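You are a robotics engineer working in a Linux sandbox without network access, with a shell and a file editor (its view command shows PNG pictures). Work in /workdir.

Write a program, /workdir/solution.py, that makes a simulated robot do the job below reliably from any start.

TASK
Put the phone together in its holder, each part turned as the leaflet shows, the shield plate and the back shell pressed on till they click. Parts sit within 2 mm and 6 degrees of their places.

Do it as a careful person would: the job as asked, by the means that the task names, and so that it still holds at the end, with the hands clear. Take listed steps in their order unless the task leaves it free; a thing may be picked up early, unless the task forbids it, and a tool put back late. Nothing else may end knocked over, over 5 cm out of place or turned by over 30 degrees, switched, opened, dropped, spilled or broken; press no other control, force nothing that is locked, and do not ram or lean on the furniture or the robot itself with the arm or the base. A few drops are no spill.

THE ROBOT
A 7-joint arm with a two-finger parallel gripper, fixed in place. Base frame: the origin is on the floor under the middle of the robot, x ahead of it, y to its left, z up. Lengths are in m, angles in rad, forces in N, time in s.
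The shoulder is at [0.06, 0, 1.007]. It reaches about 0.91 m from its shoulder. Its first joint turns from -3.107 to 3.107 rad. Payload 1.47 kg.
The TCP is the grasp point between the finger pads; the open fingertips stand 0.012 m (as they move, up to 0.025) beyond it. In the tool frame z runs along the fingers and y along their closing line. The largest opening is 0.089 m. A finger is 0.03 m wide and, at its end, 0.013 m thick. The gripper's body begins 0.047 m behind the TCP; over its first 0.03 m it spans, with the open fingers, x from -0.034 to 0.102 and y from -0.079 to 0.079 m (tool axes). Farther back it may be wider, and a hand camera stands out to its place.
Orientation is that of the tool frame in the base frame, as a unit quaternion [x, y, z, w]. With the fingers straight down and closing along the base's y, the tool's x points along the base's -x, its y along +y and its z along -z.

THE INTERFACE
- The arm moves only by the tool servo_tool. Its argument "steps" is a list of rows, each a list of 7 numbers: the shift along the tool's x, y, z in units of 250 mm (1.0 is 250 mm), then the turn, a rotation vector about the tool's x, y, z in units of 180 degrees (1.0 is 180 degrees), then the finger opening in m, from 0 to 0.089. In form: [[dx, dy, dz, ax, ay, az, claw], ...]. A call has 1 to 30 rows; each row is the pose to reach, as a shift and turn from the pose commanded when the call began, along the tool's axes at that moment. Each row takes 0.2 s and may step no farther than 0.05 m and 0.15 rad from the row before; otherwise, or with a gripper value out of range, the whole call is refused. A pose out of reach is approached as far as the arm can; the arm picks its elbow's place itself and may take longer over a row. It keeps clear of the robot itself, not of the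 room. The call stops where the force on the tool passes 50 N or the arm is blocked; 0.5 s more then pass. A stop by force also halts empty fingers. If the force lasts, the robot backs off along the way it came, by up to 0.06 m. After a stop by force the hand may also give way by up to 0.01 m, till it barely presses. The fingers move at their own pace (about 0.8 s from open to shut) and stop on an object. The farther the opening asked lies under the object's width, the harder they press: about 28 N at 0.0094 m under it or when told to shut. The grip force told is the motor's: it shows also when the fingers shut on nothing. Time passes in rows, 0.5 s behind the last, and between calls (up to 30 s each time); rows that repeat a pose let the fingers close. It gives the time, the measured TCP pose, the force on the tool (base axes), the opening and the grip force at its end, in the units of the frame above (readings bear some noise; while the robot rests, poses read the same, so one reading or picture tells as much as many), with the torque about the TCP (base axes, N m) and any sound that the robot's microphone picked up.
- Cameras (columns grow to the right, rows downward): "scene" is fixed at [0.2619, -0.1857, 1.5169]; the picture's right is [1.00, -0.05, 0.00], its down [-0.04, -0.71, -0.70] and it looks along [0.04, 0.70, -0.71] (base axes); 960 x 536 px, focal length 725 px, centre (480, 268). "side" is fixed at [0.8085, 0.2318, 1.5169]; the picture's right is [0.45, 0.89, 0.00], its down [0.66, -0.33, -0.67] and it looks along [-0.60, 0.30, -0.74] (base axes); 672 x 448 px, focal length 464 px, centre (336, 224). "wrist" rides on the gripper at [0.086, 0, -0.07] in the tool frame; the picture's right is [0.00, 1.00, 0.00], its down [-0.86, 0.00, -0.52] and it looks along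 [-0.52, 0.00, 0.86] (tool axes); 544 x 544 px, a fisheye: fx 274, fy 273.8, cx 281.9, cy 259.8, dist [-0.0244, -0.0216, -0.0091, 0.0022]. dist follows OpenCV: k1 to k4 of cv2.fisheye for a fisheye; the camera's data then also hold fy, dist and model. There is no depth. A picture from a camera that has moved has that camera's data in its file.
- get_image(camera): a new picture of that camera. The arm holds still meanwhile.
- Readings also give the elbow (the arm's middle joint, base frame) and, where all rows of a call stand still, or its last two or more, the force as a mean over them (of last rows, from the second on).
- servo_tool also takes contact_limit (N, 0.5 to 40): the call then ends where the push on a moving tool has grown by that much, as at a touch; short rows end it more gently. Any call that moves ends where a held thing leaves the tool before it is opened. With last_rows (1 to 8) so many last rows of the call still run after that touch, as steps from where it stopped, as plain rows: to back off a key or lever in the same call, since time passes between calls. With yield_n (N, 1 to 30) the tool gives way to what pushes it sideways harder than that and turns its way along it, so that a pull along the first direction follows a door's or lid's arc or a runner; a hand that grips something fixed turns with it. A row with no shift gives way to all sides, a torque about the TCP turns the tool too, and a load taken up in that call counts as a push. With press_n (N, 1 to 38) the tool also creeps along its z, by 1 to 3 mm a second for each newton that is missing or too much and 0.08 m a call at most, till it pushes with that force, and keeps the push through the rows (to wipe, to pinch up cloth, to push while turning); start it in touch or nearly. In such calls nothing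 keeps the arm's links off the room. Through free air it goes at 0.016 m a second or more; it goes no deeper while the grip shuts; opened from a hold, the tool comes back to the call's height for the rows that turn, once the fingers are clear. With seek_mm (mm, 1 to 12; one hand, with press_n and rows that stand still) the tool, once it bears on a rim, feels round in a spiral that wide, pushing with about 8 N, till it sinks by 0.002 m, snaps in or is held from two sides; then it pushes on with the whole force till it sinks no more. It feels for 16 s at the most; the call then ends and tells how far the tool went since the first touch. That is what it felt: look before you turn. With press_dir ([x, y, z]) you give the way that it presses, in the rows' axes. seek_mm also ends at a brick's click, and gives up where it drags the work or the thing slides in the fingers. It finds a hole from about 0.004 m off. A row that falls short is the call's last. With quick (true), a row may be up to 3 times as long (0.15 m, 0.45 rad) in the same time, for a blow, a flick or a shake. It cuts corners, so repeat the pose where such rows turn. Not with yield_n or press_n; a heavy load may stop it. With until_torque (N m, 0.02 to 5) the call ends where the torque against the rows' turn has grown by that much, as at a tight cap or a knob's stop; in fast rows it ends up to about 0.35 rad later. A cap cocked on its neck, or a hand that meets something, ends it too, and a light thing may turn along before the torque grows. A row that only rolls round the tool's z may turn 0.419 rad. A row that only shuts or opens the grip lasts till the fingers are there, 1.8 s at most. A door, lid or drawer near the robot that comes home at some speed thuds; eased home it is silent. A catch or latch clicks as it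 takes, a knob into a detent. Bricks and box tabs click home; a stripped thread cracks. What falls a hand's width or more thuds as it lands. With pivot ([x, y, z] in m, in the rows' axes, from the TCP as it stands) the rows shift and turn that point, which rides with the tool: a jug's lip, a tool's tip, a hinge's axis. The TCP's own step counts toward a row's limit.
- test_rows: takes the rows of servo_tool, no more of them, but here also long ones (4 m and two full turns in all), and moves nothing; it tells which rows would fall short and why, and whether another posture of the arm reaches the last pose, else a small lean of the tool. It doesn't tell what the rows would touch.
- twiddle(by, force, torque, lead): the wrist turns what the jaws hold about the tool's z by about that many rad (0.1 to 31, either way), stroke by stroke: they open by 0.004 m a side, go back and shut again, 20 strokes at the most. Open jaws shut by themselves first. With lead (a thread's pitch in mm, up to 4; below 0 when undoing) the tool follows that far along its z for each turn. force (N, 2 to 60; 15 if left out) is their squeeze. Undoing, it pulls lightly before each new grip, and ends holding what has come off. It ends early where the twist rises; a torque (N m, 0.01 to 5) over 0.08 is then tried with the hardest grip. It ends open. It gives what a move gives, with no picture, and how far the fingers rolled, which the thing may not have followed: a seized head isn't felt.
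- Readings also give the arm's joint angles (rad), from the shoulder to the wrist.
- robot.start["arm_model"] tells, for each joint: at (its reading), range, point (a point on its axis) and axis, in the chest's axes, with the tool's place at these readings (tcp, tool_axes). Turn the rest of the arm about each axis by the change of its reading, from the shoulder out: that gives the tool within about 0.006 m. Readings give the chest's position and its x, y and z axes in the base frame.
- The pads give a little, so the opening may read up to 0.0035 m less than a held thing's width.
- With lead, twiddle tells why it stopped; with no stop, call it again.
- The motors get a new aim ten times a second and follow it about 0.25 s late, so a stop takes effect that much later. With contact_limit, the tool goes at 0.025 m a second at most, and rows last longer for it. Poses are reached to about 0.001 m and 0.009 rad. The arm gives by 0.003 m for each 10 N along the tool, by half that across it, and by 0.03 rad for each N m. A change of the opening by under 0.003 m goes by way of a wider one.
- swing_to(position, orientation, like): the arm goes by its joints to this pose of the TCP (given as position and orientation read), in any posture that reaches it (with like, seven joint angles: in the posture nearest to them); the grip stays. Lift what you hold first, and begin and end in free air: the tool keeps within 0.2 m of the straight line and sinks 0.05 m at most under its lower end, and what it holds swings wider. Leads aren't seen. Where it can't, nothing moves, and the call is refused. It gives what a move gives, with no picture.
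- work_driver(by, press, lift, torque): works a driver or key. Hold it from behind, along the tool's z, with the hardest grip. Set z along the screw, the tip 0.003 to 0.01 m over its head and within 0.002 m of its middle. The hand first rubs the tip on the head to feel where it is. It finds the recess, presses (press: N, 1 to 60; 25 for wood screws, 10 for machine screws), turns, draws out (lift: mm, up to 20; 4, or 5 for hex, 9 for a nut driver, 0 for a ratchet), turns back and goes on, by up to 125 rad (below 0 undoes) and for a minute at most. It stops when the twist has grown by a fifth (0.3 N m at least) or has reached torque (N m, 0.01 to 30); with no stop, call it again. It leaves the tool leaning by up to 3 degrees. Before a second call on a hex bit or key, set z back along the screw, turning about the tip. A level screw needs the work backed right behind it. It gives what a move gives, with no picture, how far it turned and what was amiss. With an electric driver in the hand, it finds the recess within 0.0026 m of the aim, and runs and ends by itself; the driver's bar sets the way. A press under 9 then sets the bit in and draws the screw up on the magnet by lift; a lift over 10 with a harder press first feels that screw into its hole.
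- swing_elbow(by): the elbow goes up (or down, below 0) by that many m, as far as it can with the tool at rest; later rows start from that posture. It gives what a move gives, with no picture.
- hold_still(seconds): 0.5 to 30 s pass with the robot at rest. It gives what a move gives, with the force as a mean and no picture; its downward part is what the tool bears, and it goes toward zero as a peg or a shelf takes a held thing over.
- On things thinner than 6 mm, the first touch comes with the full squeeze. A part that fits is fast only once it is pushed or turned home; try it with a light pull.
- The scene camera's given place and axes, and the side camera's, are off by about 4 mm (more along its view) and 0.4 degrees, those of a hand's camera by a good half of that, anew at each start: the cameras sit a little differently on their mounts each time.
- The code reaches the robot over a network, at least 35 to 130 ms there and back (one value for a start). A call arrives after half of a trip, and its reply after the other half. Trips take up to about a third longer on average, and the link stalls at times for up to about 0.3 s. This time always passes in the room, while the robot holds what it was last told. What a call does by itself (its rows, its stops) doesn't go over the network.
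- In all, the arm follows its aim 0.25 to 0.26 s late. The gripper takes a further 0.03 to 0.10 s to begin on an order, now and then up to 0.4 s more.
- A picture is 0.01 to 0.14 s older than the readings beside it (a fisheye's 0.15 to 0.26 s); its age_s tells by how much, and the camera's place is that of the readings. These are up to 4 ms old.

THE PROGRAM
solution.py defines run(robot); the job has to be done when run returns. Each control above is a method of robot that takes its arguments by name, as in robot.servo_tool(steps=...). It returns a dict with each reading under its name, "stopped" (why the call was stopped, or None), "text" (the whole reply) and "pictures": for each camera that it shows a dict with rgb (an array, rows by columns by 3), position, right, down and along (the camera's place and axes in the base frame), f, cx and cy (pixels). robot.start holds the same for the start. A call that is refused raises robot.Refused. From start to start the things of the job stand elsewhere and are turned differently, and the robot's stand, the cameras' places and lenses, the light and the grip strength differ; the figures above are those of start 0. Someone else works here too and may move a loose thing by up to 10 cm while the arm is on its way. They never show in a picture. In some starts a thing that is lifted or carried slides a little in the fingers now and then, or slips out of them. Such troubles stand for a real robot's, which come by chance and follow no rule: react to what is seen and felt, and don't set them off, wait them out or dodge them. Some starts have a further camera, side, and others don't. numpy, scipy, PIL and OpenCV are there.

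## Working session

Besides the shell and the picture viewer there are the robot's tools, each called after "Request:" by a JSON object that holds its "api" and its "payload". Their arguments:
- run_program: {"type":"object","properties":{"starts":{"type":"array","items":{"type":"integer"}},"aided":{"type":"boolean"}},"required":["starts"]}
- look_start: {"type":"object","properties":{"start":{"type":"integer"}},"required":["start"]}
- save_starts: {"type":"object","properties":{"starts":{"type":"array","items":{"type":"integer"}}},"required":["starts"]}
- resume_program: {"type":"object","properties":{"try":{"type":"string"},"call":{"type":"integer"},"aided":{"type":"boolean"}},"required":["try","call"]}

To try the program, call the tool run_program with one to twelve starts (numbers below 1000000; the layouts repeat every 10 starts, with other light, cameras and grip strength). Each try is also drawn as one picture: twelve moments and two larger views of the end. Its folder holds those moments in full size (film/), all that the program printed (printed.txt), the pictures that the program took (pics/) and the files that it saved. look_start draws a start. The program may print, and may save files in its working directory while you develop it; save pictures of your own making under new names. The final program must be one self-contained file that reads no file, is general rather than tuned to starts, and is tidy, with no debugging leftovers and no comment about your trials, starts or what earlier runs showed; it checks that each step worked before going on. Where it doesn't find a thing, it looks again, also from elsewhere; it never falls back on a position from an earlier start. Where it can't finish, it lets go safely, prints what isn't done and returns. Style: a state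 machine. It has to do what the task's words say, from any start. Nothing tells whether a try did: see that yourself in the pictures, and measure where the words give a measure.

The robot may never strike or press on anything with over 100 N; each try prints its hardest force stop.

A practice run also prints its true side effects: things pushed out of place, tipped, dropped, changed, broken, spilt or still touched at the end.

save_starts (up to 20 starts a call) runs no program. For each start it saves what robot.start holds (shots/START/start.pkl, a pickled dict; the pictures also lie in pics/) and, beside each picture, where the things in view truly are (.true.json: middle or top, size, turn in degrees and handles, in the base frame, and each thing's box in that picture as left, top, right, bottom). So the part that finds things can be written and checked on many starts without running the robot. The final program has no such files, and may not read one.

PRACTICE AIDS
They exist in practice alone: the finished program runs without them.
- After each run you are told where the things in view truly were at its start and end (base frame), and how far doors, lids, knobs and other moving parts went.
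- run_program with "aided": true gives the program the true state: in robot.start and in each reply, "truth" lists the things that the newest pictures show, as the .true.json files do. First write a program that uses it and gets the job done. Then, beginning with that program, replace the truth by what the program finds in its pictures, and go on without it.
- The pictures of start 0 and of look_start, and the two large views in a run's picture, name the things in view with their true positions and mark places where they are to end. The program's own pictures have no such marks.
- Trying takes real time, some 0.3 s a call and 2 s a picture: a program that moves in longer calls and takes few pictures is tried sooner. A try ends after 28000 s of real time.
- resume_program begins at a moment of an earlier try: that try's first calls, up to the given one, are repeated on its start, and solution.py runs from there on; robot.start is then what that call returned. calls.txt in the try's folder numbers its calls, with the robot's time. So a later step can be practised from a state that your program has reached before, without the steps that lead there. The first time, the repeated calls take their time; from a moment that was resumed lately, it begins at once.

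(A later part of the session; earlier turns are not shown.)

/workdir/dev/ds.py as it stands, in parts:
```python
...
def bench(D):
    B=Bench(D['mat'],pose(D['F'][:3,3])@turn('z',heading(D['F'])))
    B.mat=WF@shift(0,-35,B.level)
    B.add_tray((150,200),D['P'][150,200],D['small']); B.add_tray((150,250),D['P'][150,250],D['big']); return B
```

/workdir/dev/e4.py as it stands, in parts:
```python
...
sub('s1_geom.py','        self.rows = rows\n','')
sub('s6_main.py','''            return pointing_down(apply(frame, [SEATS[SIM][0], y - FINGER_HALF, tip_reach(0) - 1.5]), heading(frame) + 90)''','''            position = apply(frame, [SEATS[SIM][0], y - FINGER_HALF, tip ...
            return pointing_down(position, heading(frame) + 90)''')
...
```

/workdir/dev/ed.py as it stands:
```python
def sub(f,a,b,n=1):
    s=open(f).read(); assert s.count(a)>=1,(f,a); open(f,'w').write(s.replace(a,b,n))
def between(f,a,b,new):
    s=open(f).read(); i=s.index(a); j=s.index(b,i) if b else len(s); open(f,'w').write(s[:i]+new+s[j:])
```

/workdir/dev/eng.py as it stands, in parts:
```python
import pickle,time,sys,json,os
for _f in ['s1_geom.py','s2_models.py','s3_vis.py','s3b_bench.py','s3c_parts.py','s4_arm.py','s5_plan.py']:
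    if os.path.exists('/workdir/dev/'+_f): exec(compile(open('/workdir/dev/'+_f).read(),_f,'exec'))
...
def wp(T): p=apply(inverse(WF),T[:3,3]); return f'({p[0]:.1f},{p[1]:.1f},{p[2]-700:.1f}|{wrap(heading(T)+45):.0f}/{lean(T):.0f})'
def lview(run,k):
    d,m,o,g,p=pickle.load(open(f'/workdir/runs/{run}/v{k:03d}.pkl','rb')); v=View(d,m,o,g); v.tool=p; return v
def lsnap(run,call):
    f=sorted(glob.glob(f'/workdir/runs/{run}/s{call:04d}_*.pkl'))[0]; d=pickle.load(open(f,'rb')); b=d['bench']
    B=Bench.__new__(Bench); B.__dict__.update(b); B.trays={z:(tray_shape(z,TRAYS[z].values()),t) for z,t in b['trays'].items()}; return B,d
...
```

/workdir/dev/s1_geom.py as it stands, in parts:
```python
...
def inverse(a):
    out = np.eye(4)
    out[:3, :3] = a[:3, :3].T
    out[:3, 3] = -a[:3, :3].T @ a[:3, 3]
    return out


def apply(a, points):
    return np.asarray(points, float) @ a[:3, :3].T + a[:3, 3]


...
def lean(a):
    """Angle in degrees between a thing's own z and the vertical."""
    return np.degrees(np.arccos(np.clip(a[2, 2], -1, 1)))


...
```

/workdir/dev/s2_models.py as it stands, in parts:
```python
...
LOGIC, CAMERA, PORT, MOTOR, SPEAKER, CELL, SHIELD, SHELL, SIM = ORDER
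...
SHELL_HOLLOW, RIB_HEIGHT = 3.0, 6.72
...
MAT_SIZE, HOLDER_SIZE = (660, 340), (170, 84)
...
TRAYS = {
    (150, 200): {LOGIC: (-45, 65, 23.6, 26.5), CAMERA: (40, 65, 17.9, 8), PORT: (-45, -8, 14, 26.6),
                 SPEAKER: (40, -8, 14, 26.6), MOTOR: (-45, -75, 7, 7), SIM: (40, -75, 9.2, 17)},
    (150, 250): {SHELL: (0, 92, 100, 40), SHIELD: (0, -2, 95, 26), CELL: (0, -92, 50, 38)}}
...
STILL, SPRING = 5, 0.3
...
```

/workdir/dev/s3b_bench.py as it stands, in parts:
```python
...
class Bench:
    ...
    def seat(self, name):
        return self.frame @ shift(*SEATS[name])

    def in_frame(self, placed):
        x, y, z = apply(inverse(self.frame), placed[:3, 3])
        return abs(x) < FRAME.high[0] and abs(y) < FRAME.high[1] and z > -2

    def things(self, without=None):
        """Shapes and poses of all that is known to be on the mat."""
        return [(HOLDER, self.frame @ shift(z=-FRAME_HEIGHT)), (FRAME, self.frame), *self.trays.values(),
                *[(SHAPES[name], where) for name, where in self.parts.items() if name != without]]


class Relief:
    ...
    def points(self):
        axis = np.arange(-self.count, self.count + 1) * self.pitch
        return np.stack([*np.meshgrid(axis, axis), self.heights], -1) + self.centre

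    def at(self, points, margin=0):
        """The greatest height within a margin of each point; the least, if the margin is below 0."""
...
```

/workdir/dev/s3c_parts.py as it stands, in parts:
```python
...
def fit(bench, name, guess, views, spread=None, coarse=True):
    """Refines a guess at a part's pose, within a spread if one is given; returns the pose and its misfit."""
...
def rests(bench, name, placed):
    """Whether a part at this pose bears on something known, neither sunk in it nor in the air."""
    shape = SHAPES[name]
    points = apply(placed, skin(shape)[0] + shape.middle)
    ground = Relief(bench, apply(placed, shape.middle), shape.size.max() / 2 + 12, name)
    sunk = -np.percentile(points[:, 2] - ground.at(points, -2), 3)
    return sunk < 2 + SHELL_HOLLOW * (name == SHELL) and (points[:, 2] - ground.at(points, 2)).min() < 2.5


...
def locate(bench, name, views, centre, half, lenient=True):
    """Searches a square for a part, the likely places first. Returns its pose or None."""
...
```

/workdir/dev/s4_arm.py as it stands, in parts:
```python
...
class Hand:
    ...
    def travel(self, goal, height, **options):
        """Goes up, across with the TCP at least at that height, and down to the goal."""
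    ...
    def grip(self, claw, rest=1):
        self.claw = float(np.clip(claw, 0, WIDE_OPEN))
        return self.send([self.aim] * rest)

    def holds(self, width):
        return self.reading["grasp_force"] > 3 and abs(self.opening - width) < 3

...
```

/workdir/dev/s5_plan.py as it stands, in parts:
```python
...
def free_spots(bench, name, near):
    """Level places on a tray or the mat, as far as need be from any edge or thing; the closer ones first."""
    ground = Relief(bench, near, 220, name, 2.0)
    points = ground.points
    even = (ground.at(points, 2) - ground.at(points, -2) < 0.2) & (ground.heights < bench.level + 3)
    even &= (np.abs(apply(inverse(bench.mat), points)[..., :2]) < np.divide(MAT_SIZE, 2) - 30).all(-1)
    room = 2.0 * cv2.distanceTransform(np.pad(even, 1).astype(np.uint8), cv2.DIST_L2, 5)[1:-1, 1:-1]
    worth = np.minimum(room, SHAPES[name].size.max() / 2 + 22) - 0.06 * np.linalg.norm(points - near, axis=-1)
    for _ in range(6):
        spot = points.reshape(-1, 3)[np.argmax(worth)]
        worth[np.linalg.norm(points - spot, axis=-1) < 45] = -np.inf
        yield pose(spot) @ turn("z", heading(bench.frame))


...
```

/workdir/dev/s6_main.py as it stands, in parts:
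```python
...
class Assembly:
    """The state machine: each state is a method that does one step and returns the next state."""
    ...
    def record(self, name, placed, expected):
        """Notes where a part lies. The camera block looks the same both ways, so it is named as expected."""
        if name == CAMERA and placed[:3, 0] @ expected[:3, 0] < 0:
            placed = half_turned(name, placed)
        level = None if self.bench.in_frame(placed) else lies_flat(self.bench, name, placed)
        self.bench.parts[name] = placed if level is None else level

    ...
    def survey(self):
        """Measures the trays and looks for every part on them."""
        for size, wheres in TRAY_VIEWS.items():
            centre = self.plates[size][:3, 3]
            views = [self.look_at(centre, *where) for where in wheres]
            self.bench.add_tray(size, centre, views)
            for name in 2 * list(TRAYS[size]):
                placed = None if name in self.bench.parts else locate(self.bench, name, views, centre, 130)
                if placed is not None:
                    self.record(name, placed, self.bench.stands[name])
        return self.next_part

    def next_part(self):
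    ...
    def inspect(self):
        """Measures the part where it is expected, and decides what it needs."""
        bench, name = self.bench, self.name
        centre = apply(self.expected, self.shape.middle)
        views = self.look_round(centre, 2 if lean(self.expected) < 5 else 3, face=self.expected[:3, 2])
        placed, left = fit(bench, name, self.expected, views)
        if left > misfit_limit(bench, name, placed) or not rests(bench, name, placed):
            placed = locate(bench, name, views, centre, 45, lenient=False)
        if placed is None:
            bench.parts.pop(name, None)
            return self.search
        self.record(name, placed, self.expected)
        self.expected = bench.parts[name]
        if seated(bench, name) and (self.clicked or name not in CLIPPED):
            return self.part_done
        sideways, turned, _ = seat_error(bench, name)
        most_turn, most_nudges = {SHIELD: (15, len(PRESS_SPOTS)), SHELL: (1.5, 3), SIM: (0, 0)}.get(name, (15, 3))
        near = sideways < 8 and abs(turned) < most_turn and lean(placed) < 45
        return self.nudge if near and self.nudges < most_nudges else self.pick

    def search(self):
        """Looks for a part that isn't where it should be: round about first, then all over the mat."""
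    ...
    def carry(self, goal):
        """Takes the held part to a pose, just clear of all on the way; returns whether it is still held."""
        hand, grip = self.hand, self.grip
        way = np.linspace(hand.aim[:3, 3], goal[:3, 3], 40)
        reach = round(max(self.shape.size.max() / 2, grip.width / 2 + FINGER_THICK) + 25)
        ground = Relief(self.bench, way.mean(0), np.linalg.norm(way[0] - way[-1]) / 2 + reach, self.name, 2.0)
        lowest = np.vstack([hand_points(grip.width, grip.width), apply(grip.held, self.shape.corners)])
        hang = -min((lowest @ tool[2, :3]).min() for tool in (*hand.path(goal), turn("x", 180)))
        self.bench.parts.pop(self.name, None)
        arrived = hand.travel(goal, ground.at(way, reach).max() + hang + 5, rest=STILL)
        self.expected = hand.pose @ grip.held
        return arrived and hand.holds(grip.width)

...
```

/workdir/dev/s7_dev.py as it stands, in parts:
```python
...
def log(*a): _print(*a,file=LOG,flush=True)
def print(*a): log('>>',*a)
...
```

```bash
cd /workdir/dev; export OMP_NUM_THREADS=1; cat > e6.py <<'EOF'
from ed import *
f='s6_main.py'
between(f,'        arrived = hand.travel(goal, ground.at','        self.expected = hand.pose @ grip.held','''        for room in (15, 40):
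            arrived = hand.travel(goal, ground.at(way, reach).max() + hang + room, step=20, rest=STILL)
            if arrived or not hand.holds(grip.width):
                break
''')
sub(f,'to a pose, just clear of all on the way;','to a pose, clear of all on the way;')
sub(f,'''        placed, left = fit(bench, name, self.expected, views)
''','''        astray = bench.in_frame(self.expected) and lean(self.expected) > 5
        placed, left = min((fit(bench, name, guess, views) for guess in [self.expected] + astray * [bench.seat(name)]),
                           key=lambda found: found[1])
''')
between(f,'            for name in 2 * list(TRAYS[size]):','        return self.next_part','''            for name in 2 * list(TRAYS[size]):
                sure = name in self.bench.parts and lean(self.bench.parts[name]) < 60
                placed = None if sure else locate(self.bench, name, views, centre, 130)
                if placed is not None:
                    self.record(name, placed, self.bench.stands[name])
''')
sub(f,'"""Measures the trays and looks for every part on them."""','"""Measures the trays and looks for every part; for doubtful ones again, once the others are known."""')
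f='s3b_bench.py'
sub(f,'''    def things(self''','''    def on_mat(self, points, margin):
        return (np.abs(apply(inverse(self.mat), points)[..., :2]) < np.divide(MAT_SIZE, 2) - margin).all(-1)

    def things(self''')
f='s5_plan.py'
sub(f,'    even &= (np.abs(apply(inverse(bench.mat), points)[..., :2]) < np.divide(MAT_SIZE, 2) - 30).all(-1)\n','    even &= bench.on_mat(points, 30)\n')
f='s3c_parts.py'
sub(f,'''    return sunk < 2 + SHELL_HOLLOW * (name == SHELL) and (points[:, 2] - ground.at(points, 2)).min() < 2.5''','''    borne = (points[:, 2] - ground.at(points, 2)).min() < 2.5
    return borne and sunk < 2 + SHELL_HOLLOW * (name == SHELL) and bench.on_mat(points.mean(0), 18)''')
sub(f,'"""Whether a part at this pose bears on something known, neither sunk in it nor in the air."""','"""Whether a part at this pose bears on the mat or a known thing on it, neither sunk in nor in the air."""')
EOF
python e6.py; awk 'length>120{print FILENAME": "FNR": "length}' s[1-6]*.py; cat > t_sv.py <<'EOF'
from eng import *
import re
exec(compile(open('/workdir/dev/s6_main.py').read(),'s6','exec'))
M=[]
for run in sys.argv[1:]:
    L=open(f'/workdir/runs/{run}/log.txt').read()
    k=int(re.search(r'survey .* pic (\d+)',L).group(1)); B,s=lsnap(run,int(re.search(r'next_part .* call (\d+)',L).group(1)))
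    A=Assembly.__new__(Assembly); A.bench=B; B.parts={}; size=(150,200); views=[lview(run,j) for j in range(k,k+4)]; centre=s['plates'][size][:3,3]; t=time.time(); out=[]
    for name in 2*list(TRAYS[size]):
        sure = name in B.parts and lean(B.parts[name]) < 60
        placed = None if sure else locate(B, name, views, centre, 130)
        if placed is not None: A.record(name, placed, B.stands[name])
        if not sure and name in(CAMERA,MOTOR) or (not sure and placed is None): out.append(name[:3]+(wp(placed) if placed is not None else 'None'))
    print(run,wp(B.mat),*out,f'{time.time()-t:.0f}s')
EOF
python t_sv.py 050_start180 050_start183 050_start184 049_start174 045_start144 045_start143 045_start140
```

```text
050_start180 (11.3,-38.2,41.8|-180/0) cam(-162.9,25.0,49.2|179/87) coi(-197.7,-70.7,44.1|-11/7) cam(-162.9,25.0,49.2|179/87) 72s
050_start183 (5.7,-32.5,42.3|-180/0) cam(-173.1,-100.0,49.0|-90/95) coi(-236.7,-82.3,45.1|104/6) cam(-164.8,26.1,45.0|-4/4) 59s
050_start184 (5.7,-32.5,41.9|-180/0) camNone coi(-165.8,33.6,48.5|36/67) cam(-202.5,36.7,44.3|-11/1) coi(-165.8,33.6,48.5|36/67) 54s
049_start174 (0.0,-38.2,42.4|-180/0) cam(-202.9,36.7,45.1|-11/4) coi(-166.3,33.9,49.3|-143/65) coi(-166.3,33.9,49.3|-143/65) 40s
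045_start144 (0.0,-38.2,42.1|-180/0) cam(-202.8,36.7,43.9|-11/2) coi(-166.1,33.6,47.8|-18/62) coi(-166.1,33.6,47.8|-18/62) 46s
045_start143 (-5.7,-32.5,42.0|-180/0) cam(-174.0,-100.1,49.2|90/100) coi(-237.1,-82.8,45.0|8/13) cam(-164.7,25.6,44.7|176/1) 42s
045_start140 (-17.0,-32.5,41.9|-180/0) cam(-162.7,29.6,50.0|-1/92) coi(-197.5,-70.1,44.9|17/6) cam(-162.7,29.6,50.0|-1/92) 43s
```

```bash
cd /workdir/dev; ls; cat build.sh; wc -l s*.py
```

```text
P_camera.pkl
P_cell.pkl
P_logic.pkl
P_motor.pkl
P_port.pkl
P_shell.pkl
P_shield.pkl
P_sim.pkl
P_speaker.pkl
bak045
bak049
base.py
build.sh
cal.pkl
cal8.pkl
ds.py
e1.py
e2.py
e3.py
e4.py
e5.py
e6.py
ed.py
eng.py
ex1.py
ex10.py
ex11.py
ex12.py
ex13.py
ex14.py
ex15.py
ex16.py
ex17.py
ex18.py
ex19.py
ex2.py
ex3.py
ex4.py
ex5.py
ex6.py
ex7.py
ex8.py
ex9.py
exc.py
fitm.py
frameP.pkl
m0.py
o1.txt
o2.txt
old
s1_geom.py
s2_models.py
s3_vis.py
s3b_bench.py
s3c_parts.py
s4_arm.py
s5_plan.py
s6_main.py
s7_dev.py
sheet.py
t1.py
t10.py
t11.py
t12.py
t13.py
t14.py
t15.py
t16.py
t17.py
t18.py
t19.py
t2.py
t20.py
t21.py
t3.py
t4.py
t4b.py
t5.py
t6.py
t7.py
t8.py
t9.py
t_c.py
t_c2.py
t_cal.py
t_cam.py
t_m.py
t_m2.py
t_m3.py
t_mv.py
t_n.py
t_plan.py
t_plan2.py
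t_plan3.py
t_q.py
t_q2.py
t_q3.py
t_sc.py
t_seat.py
t_slide.py
t_sv.py
t_tray.py
t_tray2.py
t_tray3.py
tru.py
viz.py
x0.py
x1.py
x2.py
x3.py
x4.py
x5.py
x6.py
x7.py
x8.py
#!/bin/bash
cd /workdir/dev; cat $(ls s1_geom.py s2_models.py s3_vis.py s3b_bench.py s3c_parts.py s4_arm.py s5_plan.py 2>/dev/null) "$@" > ../solution.py
  194 s1_geom.py
  118 s2_models.py
  221 s3_vis.py
  122 s3b_bench.py
  263 s3c_parts.py
  167 s4_arm.py
  256 s5_plan.py
  431 s6_main.py
   84 s7_dev.py
   10 sheet.py
 1866 total
```

```bash
cd /workdir/dev; cat s6_main.py
```

```text
# ---------------------------------------------------------------------------- the job

OVERVIEWS = [(70, 40, 330, 15), (160, 70, 300, 15), (-20, 40, 330, 15), (-110, 40, 330, 15)]
FRAME_VIEWS = [(150, 90, 90, -20), (150, 10, 120, 0), (75, 50, 120, 0), (70, 0, 150, 30), (-15, 10, 120, 0),
               (-15, 70, 120, 0), (-90, 50, 120, 0)]
TRAY_VIEWS = {(150, 200): [(side, 50, 150) for side in (-135, -45, 45, 135)],
              (150, 250): [(side, 60, 170) for side in (100, 10, -80)]}
MOST_VISITS = {"find_bench": 3, "calibrate": 3, "search": 16, "inspect": 50, "shove": 8, "push_home": 3}
RELEASE_GAP, SQUARED = 1.6, 0.0003
LIGHT_PRESS, FIRM_PRESS, HARD_PRESS = 2.5, 6.0, 10.0
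PRESS_SPOTS = (0, 0, -35, 35, 0, -35, 35, 0)
# Shifts along and across the frame. It ends off the middle, so that a part that hasn't dropped in
# is seen to be out of place.
WIGGLE = [(0, 1), (0, -1), (0, 0), (1, 0), (-1, 0), (0, 0), (0.7, 0.7)]


class Assembly:
    """The state machine: each state is a method that does one step and returns the next state."""

    def __init__(self, robot):
        self.hand = Hand(robot)
        self.left = list(ORDER)
        self.visits = collections.Counter()
        self.wide_views = [View(robot.start["pictures"]["scene"]),
                           View(robot.start["pictures"]["wrist"], opening=self.hand.opening)]
        self.cruise = self.hand.pose[2, 3]
        self.mat = self.plates = self.bench = self.grip = self.expected = None
        self.failed, self.nudges = [], 0
        self.heard, self.clicked = 0, False

    @property
    def name(self):
        return self.left[0] if self.left else None

    @property
    def shape(self):
        return SHAPES[self.name]

    def run(self):
        state = self.find_bench
        while state is not None:
            key = state.__name__, self.name
            self.visits[key] += 1
            if self.visits[key] > MOST_VISITS.get(key[0], 16):
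                state = self.finish
            try:
                state = state()
            except self.hand.robot.Refused as refusal:
                print(f"The robot refused a move: {refusal}")
                state = self.report if state == self.finish else self.finish

    # ------------------------------------------------------------------------ looking

    def look_at(self, target, side, ahead, height, tilt=0.0):
        """A picture from one side of a target; `side` is the wrist's swivel."""
        self.hand.claw = WIDE_OPEN
        self.hand.travel(viewpoint(target, bearing(target) + side, ahead, height, tilt), self.cruise, rest=STILL)
        return self.hand.look()

    def look_round(self, target, count, ahead=55, height=110, face=UP):
        """Pictures of a face from sides that lie well apart; they are other sides each time."""
        height = max(height, self.bench.frame[2, 3] + 103 - target[2])
        tools = {side: viewpoint(target, bearing(target) + side, ahead, height) for side in range(-150, 151, 10)}
        sides = [side for side, tool in tools.items() if roomy(self.bench, tool)] or [0]
        sides = [side for side in sides if unit((tools[side] @ HAND_CAMERA)[:3, 3] - target) @ face > 0.15] or sides
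        wanted = swivel(self.hand.aim) + 40 * (self.visits["search", self.name] % 3)
        chosen = [min(sides, key=lambda side: abs(side - wanted))]
        while len(chosen) < count:
            chosen.append(max(sides, key=lambda side: min(130, *(abs(wrap(side - other)) for other in chosen))
                              - 0.1 * abs(side - chosen[-1])))
        return [self.look_at(target, side, ahead, height) for side in sorted(chosen, reverse=chosen[0] > chosen[-1])]

    def record(self, name, placed, expected):
        """Notes where a part lies. The camera block looks the same both ways, so it is named as expected."""
        if name == CAMERA and placed[:3, 0] @ expected[:3, 0] < 0:
            placed = half_turned(name, placed)
        level = None if self.bench.in_frame(placed) else lies_flat(self.bench, name, placed)
        self.bench.parts[name] = placed if level is None else level

    # ------------------------------------------------------------------------ finding the work

    def find_bench(self):
        """Finds the mat in the wide views, and the holder and the trays on it."""
        self.mat = find_mat(self.wide_views)
        if self.mat is None:
            for side in (120, 40, -40, -120):
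                here = self.hand.aim[:3, 3]
                self.hand.move(pointing_down(here, bearing(here) + side, 30), rest=STILL)
                self.wide_views.append(self.hand.look())
            return self.find_bench
        centre = self.mat[:3, 3]
        for where in OVERVIEWS[:2 * self.visits["find_bench", self.name]]:
            self.wide_views.append(self.look_at(centre, *where))
            self.cruise = centre[2] + 80
        self.plates = find_plates(self.wide_views[2:], self.mat)
        if len(self.plates) < 1 + len(TRAYS):
            return self.find_bench
        samples = [from_above(view, self.plates[size][:3, 3], 50, 2) for view in self.wide_views[2:] for size in TRAYS]
        self.hand.gain = TRAY_GREY / np.median(np.vstack([rgb[clear] for rgb, clear in samples]), 0)
        return self.calibrate

    def calibrate(self):
        """Measures the phone's frame, and with it how the hand camera sits on its mount."""
        rough = self.plates[HOLDER_SIZE] @ shift(z=FRAME_HEIGHT)
        more = 12 * (self.visits["calibrate", self.name] - 1)
        views = [self.look_at(rough[:3, 3], side - more, ahead, height + more, tilt)
                 for side, ahead, height, tilt in FRAME_VIEWS]
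        both = [refine(FRAME, guess, views[1::2], (8, 4, 2), (guess, [10, 10, 5, 1e-4, 1e-4, 0.1]))
                for guess in (rough, rough @ turn("z", 180))]
        frame = min(both, key=lambda found: misfit(found[1]))[0]
        frame, mount, matches = calibrate(FRAME, frame, views)
        if misfit(matches) > FRAME_MISFIT_LIMIT:
            return self.calibrate
        self.hand.mount = mount
        self.bench = Bench(self.mat, pose(frame[:3, 3]) @ turn("z", heading(frame)))
        self.cruise = frame[2, 3] + 48
        return self.survey

    def survey(self):
        """Measures the trays and looks for every part; for doubtful ones again, once the others are known."""
        for size, wheres in TRAY_VIEWS.items():
            centre = self.plates[size][:3, 3]
            views = [self.look_at(centre, *where) for where in wheres]
            self.bench.add_tray(size, centre, views)
            for name in 2 * list(TRAYS[size]):
                sure = name in self.bench.parts and lean(self.bench.parts[name]) < 60
                placed = None if sure else locate(self.bench, name, views, centre, 130)
                if placed is not None:
                    self.record(name, placed, self.bench.stands[name])
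        return self.next_part

    def next_part(self):
        if not self.left:
            return self.finish
        self.failed, self.nudges = [], 0
        self.heard, self.clicked = len(self.hand.sounds), False
        self.expected = self.bench.parts.get(self.name, self.bench.stands[self.name])
        return self.inspect

    def inspect(self):
        """Measures the part where it is expected, and decides what it needs."""
        bench, name = self.bench, self.name
        centre = apply(self.expected, self.shape.middle)
        views = self.look_round(centre, 2 if lean(self.expected) < 5 else 3, face=self.expected[:3, 2])
        astray = bench.in_frame(self.expected) and lean(self.expected) > 5
        placed, left = min((fit(bench, name, guess, views) for guess in [self.expected] + astray * [bench.seat(name)]),
                           key=lambda found: found[1])
        if left > misfit_limit(bench, name, placed) or not rests(bench, name, placed):
            placed = locate(bench, name, views, centre, 45, lenient=False)
        if placed is None:
            bench.parts.pop(name, None)
            return self.search
        self.record(name, placed, self.expected)
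        self.expected = bench.parts[name]
        if seated(bench, name) and (self.clicked or name not in CLIPPED):
            return self.part_done
        sideways, turned, _ = seat_error(bench, name)
        most_turn, most_nudges = {SHIELD: (15, len(PRESS_SPOTS)), SHELL: (1.5, 3), SIM: (0, 0)}.get(name, (15, 3))
        near = sideways < 8 and abs(turned) < most_turn and lean(placed) < 45
        return self.nudge if near and self.nudges < most_nudges else self.pick

    def search(self):
        """Looks for a part that isn't where it should be: round about first, then all over the mat."""
        bench = self.bench
        places = [self.expected, bench.stands[self.name], bench.frame,
                  *[bench.mat @ shift(x, y) for x, y in ((-220, -60), (-220, 60), (0, -80), (220, -60), (220, 60))]]
        centre = np.array([*places[(self.visits["search", self.name] - 1) % len(places)][:2, 3], bench.level])
        placed = locate(bench, self.name, self.look_round(centre, 4, 50, 160), centre, 125)
        if placed is None:
            return self.search
        self.record(self.name, placed, self.expected)
        self.expected = bench.parts[self.name]
        return self.inspect

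    # ------------------------------------------------------------------------ moving a part

    def pick(self):
        """Takes the part, after a last look from above the grip."""
        bench, hand, name = self.bench, self.hand, self.name
        grip = plan_grip(bench, name, self.failed)
        if grip is None:
            return self.shove
        hand.claw, self.nudges = WIDE_OPEN, 0
        if not hand.travel(shift(z=30) @ grip.tool, self.cruise, rest=STILL):
            self.failed.append(grip.tool)
            return self.inspect
        planned = bench.parts[name]
        spread = [4, 4, 0.05, 0.002, 0.002, 0.2] if is_level(planned) else [0.5, 0.5, 0.5, 0.02, 0.02, 0.02]
        placed, left = fit(bench, name, planned, [hand.look()], spread)
        moved = np.linalg.norm((placed - planned)[:3, 3])
        if moved > 1.5 or left > MISFIT_LIMIT[name] + 0.4:
            return self.inspect

        hand.claw = grip.opening
        down = (hand.approach(grip.tool @ shift(z=-18), 8, step=8, rest=1)
                and hand.approach(grip.tool @ shift(z=-2.5), 6, step=3)
                and hand.move(grip.tool, step=1, rest=1))
        if down:
            hand.settle(grip.tool, 0.6, 0.3, 8)
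            if grip.depth < 4:
                hand.push(-UP, 2.0, 3)
            hand.grip(grip.width - (8 if grip.firm else 5), 4)
        if not down or not hand.holds(grip.width):
            self.failed.append(grip.tool)
            return self.back_off
        self.grip = grip
        off = twist(inverse(hand.pose) @ grip.tool)
        grip.held = pose(off[:3] * [1, 0, 1], off[3:] * [0, 1, 0]) @ grip.held
        if not bench.in_frame(grip.target):
            return self.set_down
        self.measure_held(hand.look(), [2, 2, 0.1, 0.01, 0.01, 0.1 if name == SIM else SQUARED])
        return self.insert if name == SIM else self.lay_in

    def measure_held(self, view, spread):
        placed, left = fit(self.bench, self.name, self.hand.pose @ self.grip.held, [view], spread, coarse=True)
        self.grip.held = inverse(self.hand.pose) @ placed
        return left

    def carry(self, goal):
        """Takes the held part to a pose, clear of all on the way; returns whether it is still held."""
        hand, grip = self.hand, self.grip
        way = np.linspace(hand.aim[:3, 3], goal[:3, 3], 40)
        reach = round(max(self.shape.size.max() / 2, grip.width / 2 + FINGER_THICK) + 25)
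        ground = Relief(self.bench, way.mean(0), np.linalg.norm(way[0] - way[-1]) / 2 + reach, self.name, 2.0)
        lowest = np.vstack([hand_points(grip.width, grip.width), apply(grip.held, self.shape.corners)])
        hang = -min((lowest @ tool[2, :3]).min() for tool in (*hand.path(goal), turn("x", 180)))
        self.bench.parts.pop(self.name, None)
        for room in (15, 40):
            arrived = hand.travel(goal, ground.at(way, reach).max() + hang + room, step=20, rest=STILL)
            if arrived or not hand.holds(grip.width):
                break
        self.expected = hand.pose @ grip.held
        return arrived and hand.holds(grip.width)

    def let_go(self):
        """Opens the fingers a little and draws them back."""
        hand = self.hand
        hand.grip(max(hand.opening, self.grip.width) + 5, 2)
        hand.move(hand.aim @ shift(z=-14), step=5)
        self.grip = None

    def back_off(self):
        """After a grip that failed: frees the fingers and looks again."""
        hand = self.hand
        hand.grip(max(hand.claw, hand.opening + 6), 2)
        hand.move(hand.aim @ shift(z=-20), step=5)
        self.grip = None
        return self.inspect

    def lost(self):
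        """The part has left the fingers: it should lie under them."""
        print(f"The {self.name} slipped out of the fingers.")
        if not self.grip.firm:
            self.failed.append(self.grip.tool)
        self.grip = None
        middle = apply(self.expected, self.shape.middle)
        below = Relief(self.bench, middle, 3, self.name).heights.max()
        self.expected = pose([*middle[:2], below]) @ turn("z", heading(self.expected))
        self.hand.move(shift(z=15) @ self.hand.aim, step=8)
        return self.inspect

    def set_down(self):
        """Puts the part on a stand, or on a free spot, to take it anew."""
        hand, grip = self.hand, self.grip
        goal = release_pose(Relief(self.bench, grip.target[:3, 3], 180, self.name), self.name, grip, grip.target)
        if not self.carry(shift(z=7) @ goal):
            return self.lost
        if hand.approach(goal, 3, step=1.5):
            hand.settle(goal, 0.6, 0.6, 6)
        released = hand.pose @ grip.held
        self.let_go()
        self.expected, self.failed = released if lean(released) > 85 else grip.target, []
        return self.inspect

    def lay_in(self):
        """Brings the part over its seat, measures both once more, and lets it go."""
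        bench, hand, grip, name = self.bench, self.hand, self.grip, self.name
        ground = Relief(bench, grip.target[:3, 3], 150, name)
        if not self.carry(shift(z=3) @ release_pose(ground, name, grip, grip.target, RELEASE_GAP)):
            return self.lost
        view = hand.look()
        self.measure_held(view, [0.15, 0.15, 4, 0.03, 0.03, SQUARED])
        frame, _ = refine(FRAME, bench.frame, [view], (1.0,), (bench.frame, [0.2, 0.2, 0.1, 0.001, 0.001, 0.002]),
                          [(self.shape, hand.pose @ grip.held), *bench.things()[2:]])
        goal = release_pose(ground, name, grip, frame @ shift(*SEATS[name]), RELEASE_GAP)
        hand.move(goal, step=1)
        hand.settle(goal, 0.25, 0.8)
        self.let_go()
        self.expected, self.failed = grip.target, []
        return self.inspect

    def touch(self, tool):
        """Sets the shut fingers down lightly at a pose."""
        hand = self.hand
        hand.claw = 0.0
        return (hand.travel(shift(z=12) @ tool, self.cruise) and hand.move(shift(z=2.5) @ tool, step=3, rest=1)
                and hand.rub(LIGHT_PRESS))

    def lift_off(self):
        self.hand.move(shift(z=4) @ self.hand.aim, step=1)
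        self.hand.move(shift(z=12) @ self.hand.aim, step=4)

    def nudge(self):
        """Slides a part that rides on an edge of its seat till it drops in, and presses it on if it has catches."""
        bench, hand, name = self.bench, self.hand, self.name
        way = (apply(bench.seat(name), self.shape.middle) - apply(bench.parts[name], self.shape.middle)) * [1, 1, 0]
        tool = touch_pose(bench, name, way, PRESS_SPOTS[self.nudges] if name == SHIELD else 0)
        self.nudges += 1
        if tool is None:
            return self.pick
        heard = len(hand.sounds)
        wiggle = (-1) ** self.nudges * np.array(WIGGLE) @ bench.frame[:3, :2].T
        if self.touch(tool):
            if name in CLIPPED:
                hand.rub(LIGHT_PRESS, way)
                hand.rub(FIRM_PRESS, *2.0 * wiggle)
                hand.rub(HARD_PRESS)
            else:
                hand.rub(LIGHT_PRESS, way + 1.2 * unit(way), *(way + 1.3 * wiggle))
        self.lift_off()
        self.clicked = any(hand.sounds[self.heard:]) and all(hand.sounds[heard:][-1:])
        self.expected = bench.seat(name) @ shift(z=0.5)
        return self.inspect

    def shove(self):
        """Drags a part that can't be taken where it lies a little toward open ground."""
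        bench, name = self.bench, self.name
        self.failed, self.nudges = [], 0
        for way in drag_ways(bench, name):
            tool = touch_pose(bench, name, way)
            if tool is not None:
                if self.touch(tool):
                    self.hand.rub(LIGHT_PRESS, way)
                self.lift_off()
                self.expected = pose(way) @ bench.parts[name]
                break
        return self.inspect

    # ------------------------------------------------------------------------ the sim carrier

    def nose(self):
        """The middle of the held carrier's front edge, in the frame's axes."""
        return apply(inverse(self.bench.frame) @ self.hand.pose @ self.grip.held, SIM_NOSE)

    def nose_at(self, y, z):
        """The tool pose that holds the carrier level, with its nose at this place before the slot."""
        return self.bench.frame @ pose(np.array([SEATS[SIM][0], y, z]) - SIM_NOSE) @ inverse(self.grip.held)

    def insert(self):
        """Slides the carrier half way into its slot, and feels that the slot bears it."""
        hand, axes = self.hand, self.bench.frame[:3, :3]
        slot = SEATS[SIM][2] + SIM_NOSE[2]
        if not self.carry(self.nose_at(SLOT_WALL - 8, slot + 14)):
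            return self.lost
        hand.move(self.nose_at(SLOT_WALL - 4, slot), step=4, rest=STILL)
        self.measure_held(hand.look(), [0.15, 0.15, 4, 0.05, 0.02, 0.05])
        for height in slot + np.array([0, 0.9, -0.6, 0.3, 1.8, -1.2]):
            hand.move(self.nose_at(SLOT_WALL - 2.5, height), step=2)
            hand.settle(self.nose_at(SLOT_WALL - 1.2, height), 0.35, 0.3, 25)
            before = hand.aim
            hand.send([pose(3.5 * axes[:, 1]) @ before])
            if self.nose()[1] > SLOT_WALL + 1.5 and hand.force @ axes[:, 1] > -2 and self.slide_in(height):
                self.let_go()
                return self.push_home
            hand.move(before, step=3)
            if not hand.holds(self.grip.width):
                self.expected = hand.pose @ self.grip.held
                return self.lost
        self.grip.target = self.bench.stands[SIM]
        return self.set_down

    def slide_in(self, height):
        hand, axes = self.hand, self.bench.frame[:3, :3]
        for _ in range(12):
            error = np.array([SEATS[SIM][0], SIM_LET_GO, height]) - self.nose()
            if error[1] < 0.5 or hand.force @ axes[:, 1] < -5:
                break
            hand.send([pose(axes @ [error[0] / 2, min(error[1], 2), error[2] / 2]) @ hand.aim])
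        if self.nose()[1] < SIM_LET_GO - 3:
            return False
        level, lifts = hand.aim, []
        for drop in (0, 1.2, 2.4):
            hand.send([shift(z=-drop) @ level] * 5)
            lifts.append(hand.force[2])
            if lifts[-1] - lifts[0] > 1.3:
                break
        hand.send([level] * 2)
        return lifts[-1] - lifts[0] > 1.3

    def push_home(self):
        """Pushes the carrier's head with the shut fingers till it stops at the frame."""
        hand, frame = self.hand, self.bench.frame

        def front_at(y):
            position = apply(frame, [SEATS[SIM][0], y - FINGER_HALF, tip_reach(0) - 1.5])
            return pointing_down(position, heading(frame) + 90)

        hand.move(shift(z=15) @ front_at(SIM_LET_GO - 33), step=4)
        hand.grip(0, 2)
        hand.move(front_at(SIM_LET_GO - 33), step=4)
        hand.settle(front_at(SIM_LET_GO - 30), 0.6, 0.5, 6)
        hand.push(frame[:3, 1], 5 * self.visits["push_home", SIM], 30)
        front = apply(inverse(frame) @ hand.pose, [FINGER_HALF, 0, tip_reach(0)])[1]
        hand.move(front_at(front - 10), shift(z=25) @ front_at(front - 10), step=5)
        if abs(front - (SEATS[SIM][1] + SHAPES[SIM].low[1])) < 0.9:
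            return self.part_done
        self.expected = frame @ shift(SEATS[SIM][0], front - SHAPES[SIM].low[1], SEATS[SIM][2])
        return self.push_home if front < SLOT_WALL - 2 else self.search

    # ------------------------------------------------------------------------ ending

    def part_done(self):
        print(f"The {self.name} is in its place.")
        self.left.pop(0)
        return self.next_part

    def finish(self):
        """Puts down what is held and takes the hand clear."""
        hand = self.hand
        if self.grip is not None:
            self.grip.target = next(free_spots(self.bench, self.name, hand.aim[:3, 3]))
            self.set_down()
        hand.travel(shift(z=max(0, self.cruise + 120 - hand.aim[2, 3])) @ hand.aim, self.cruise)
        return self.report

    def report(self):
        print("Not done: " + ", ".join(self.left) + "." if self.left else "The phone is put together.")


def run(robot):
    Assembly(robot).run()
```

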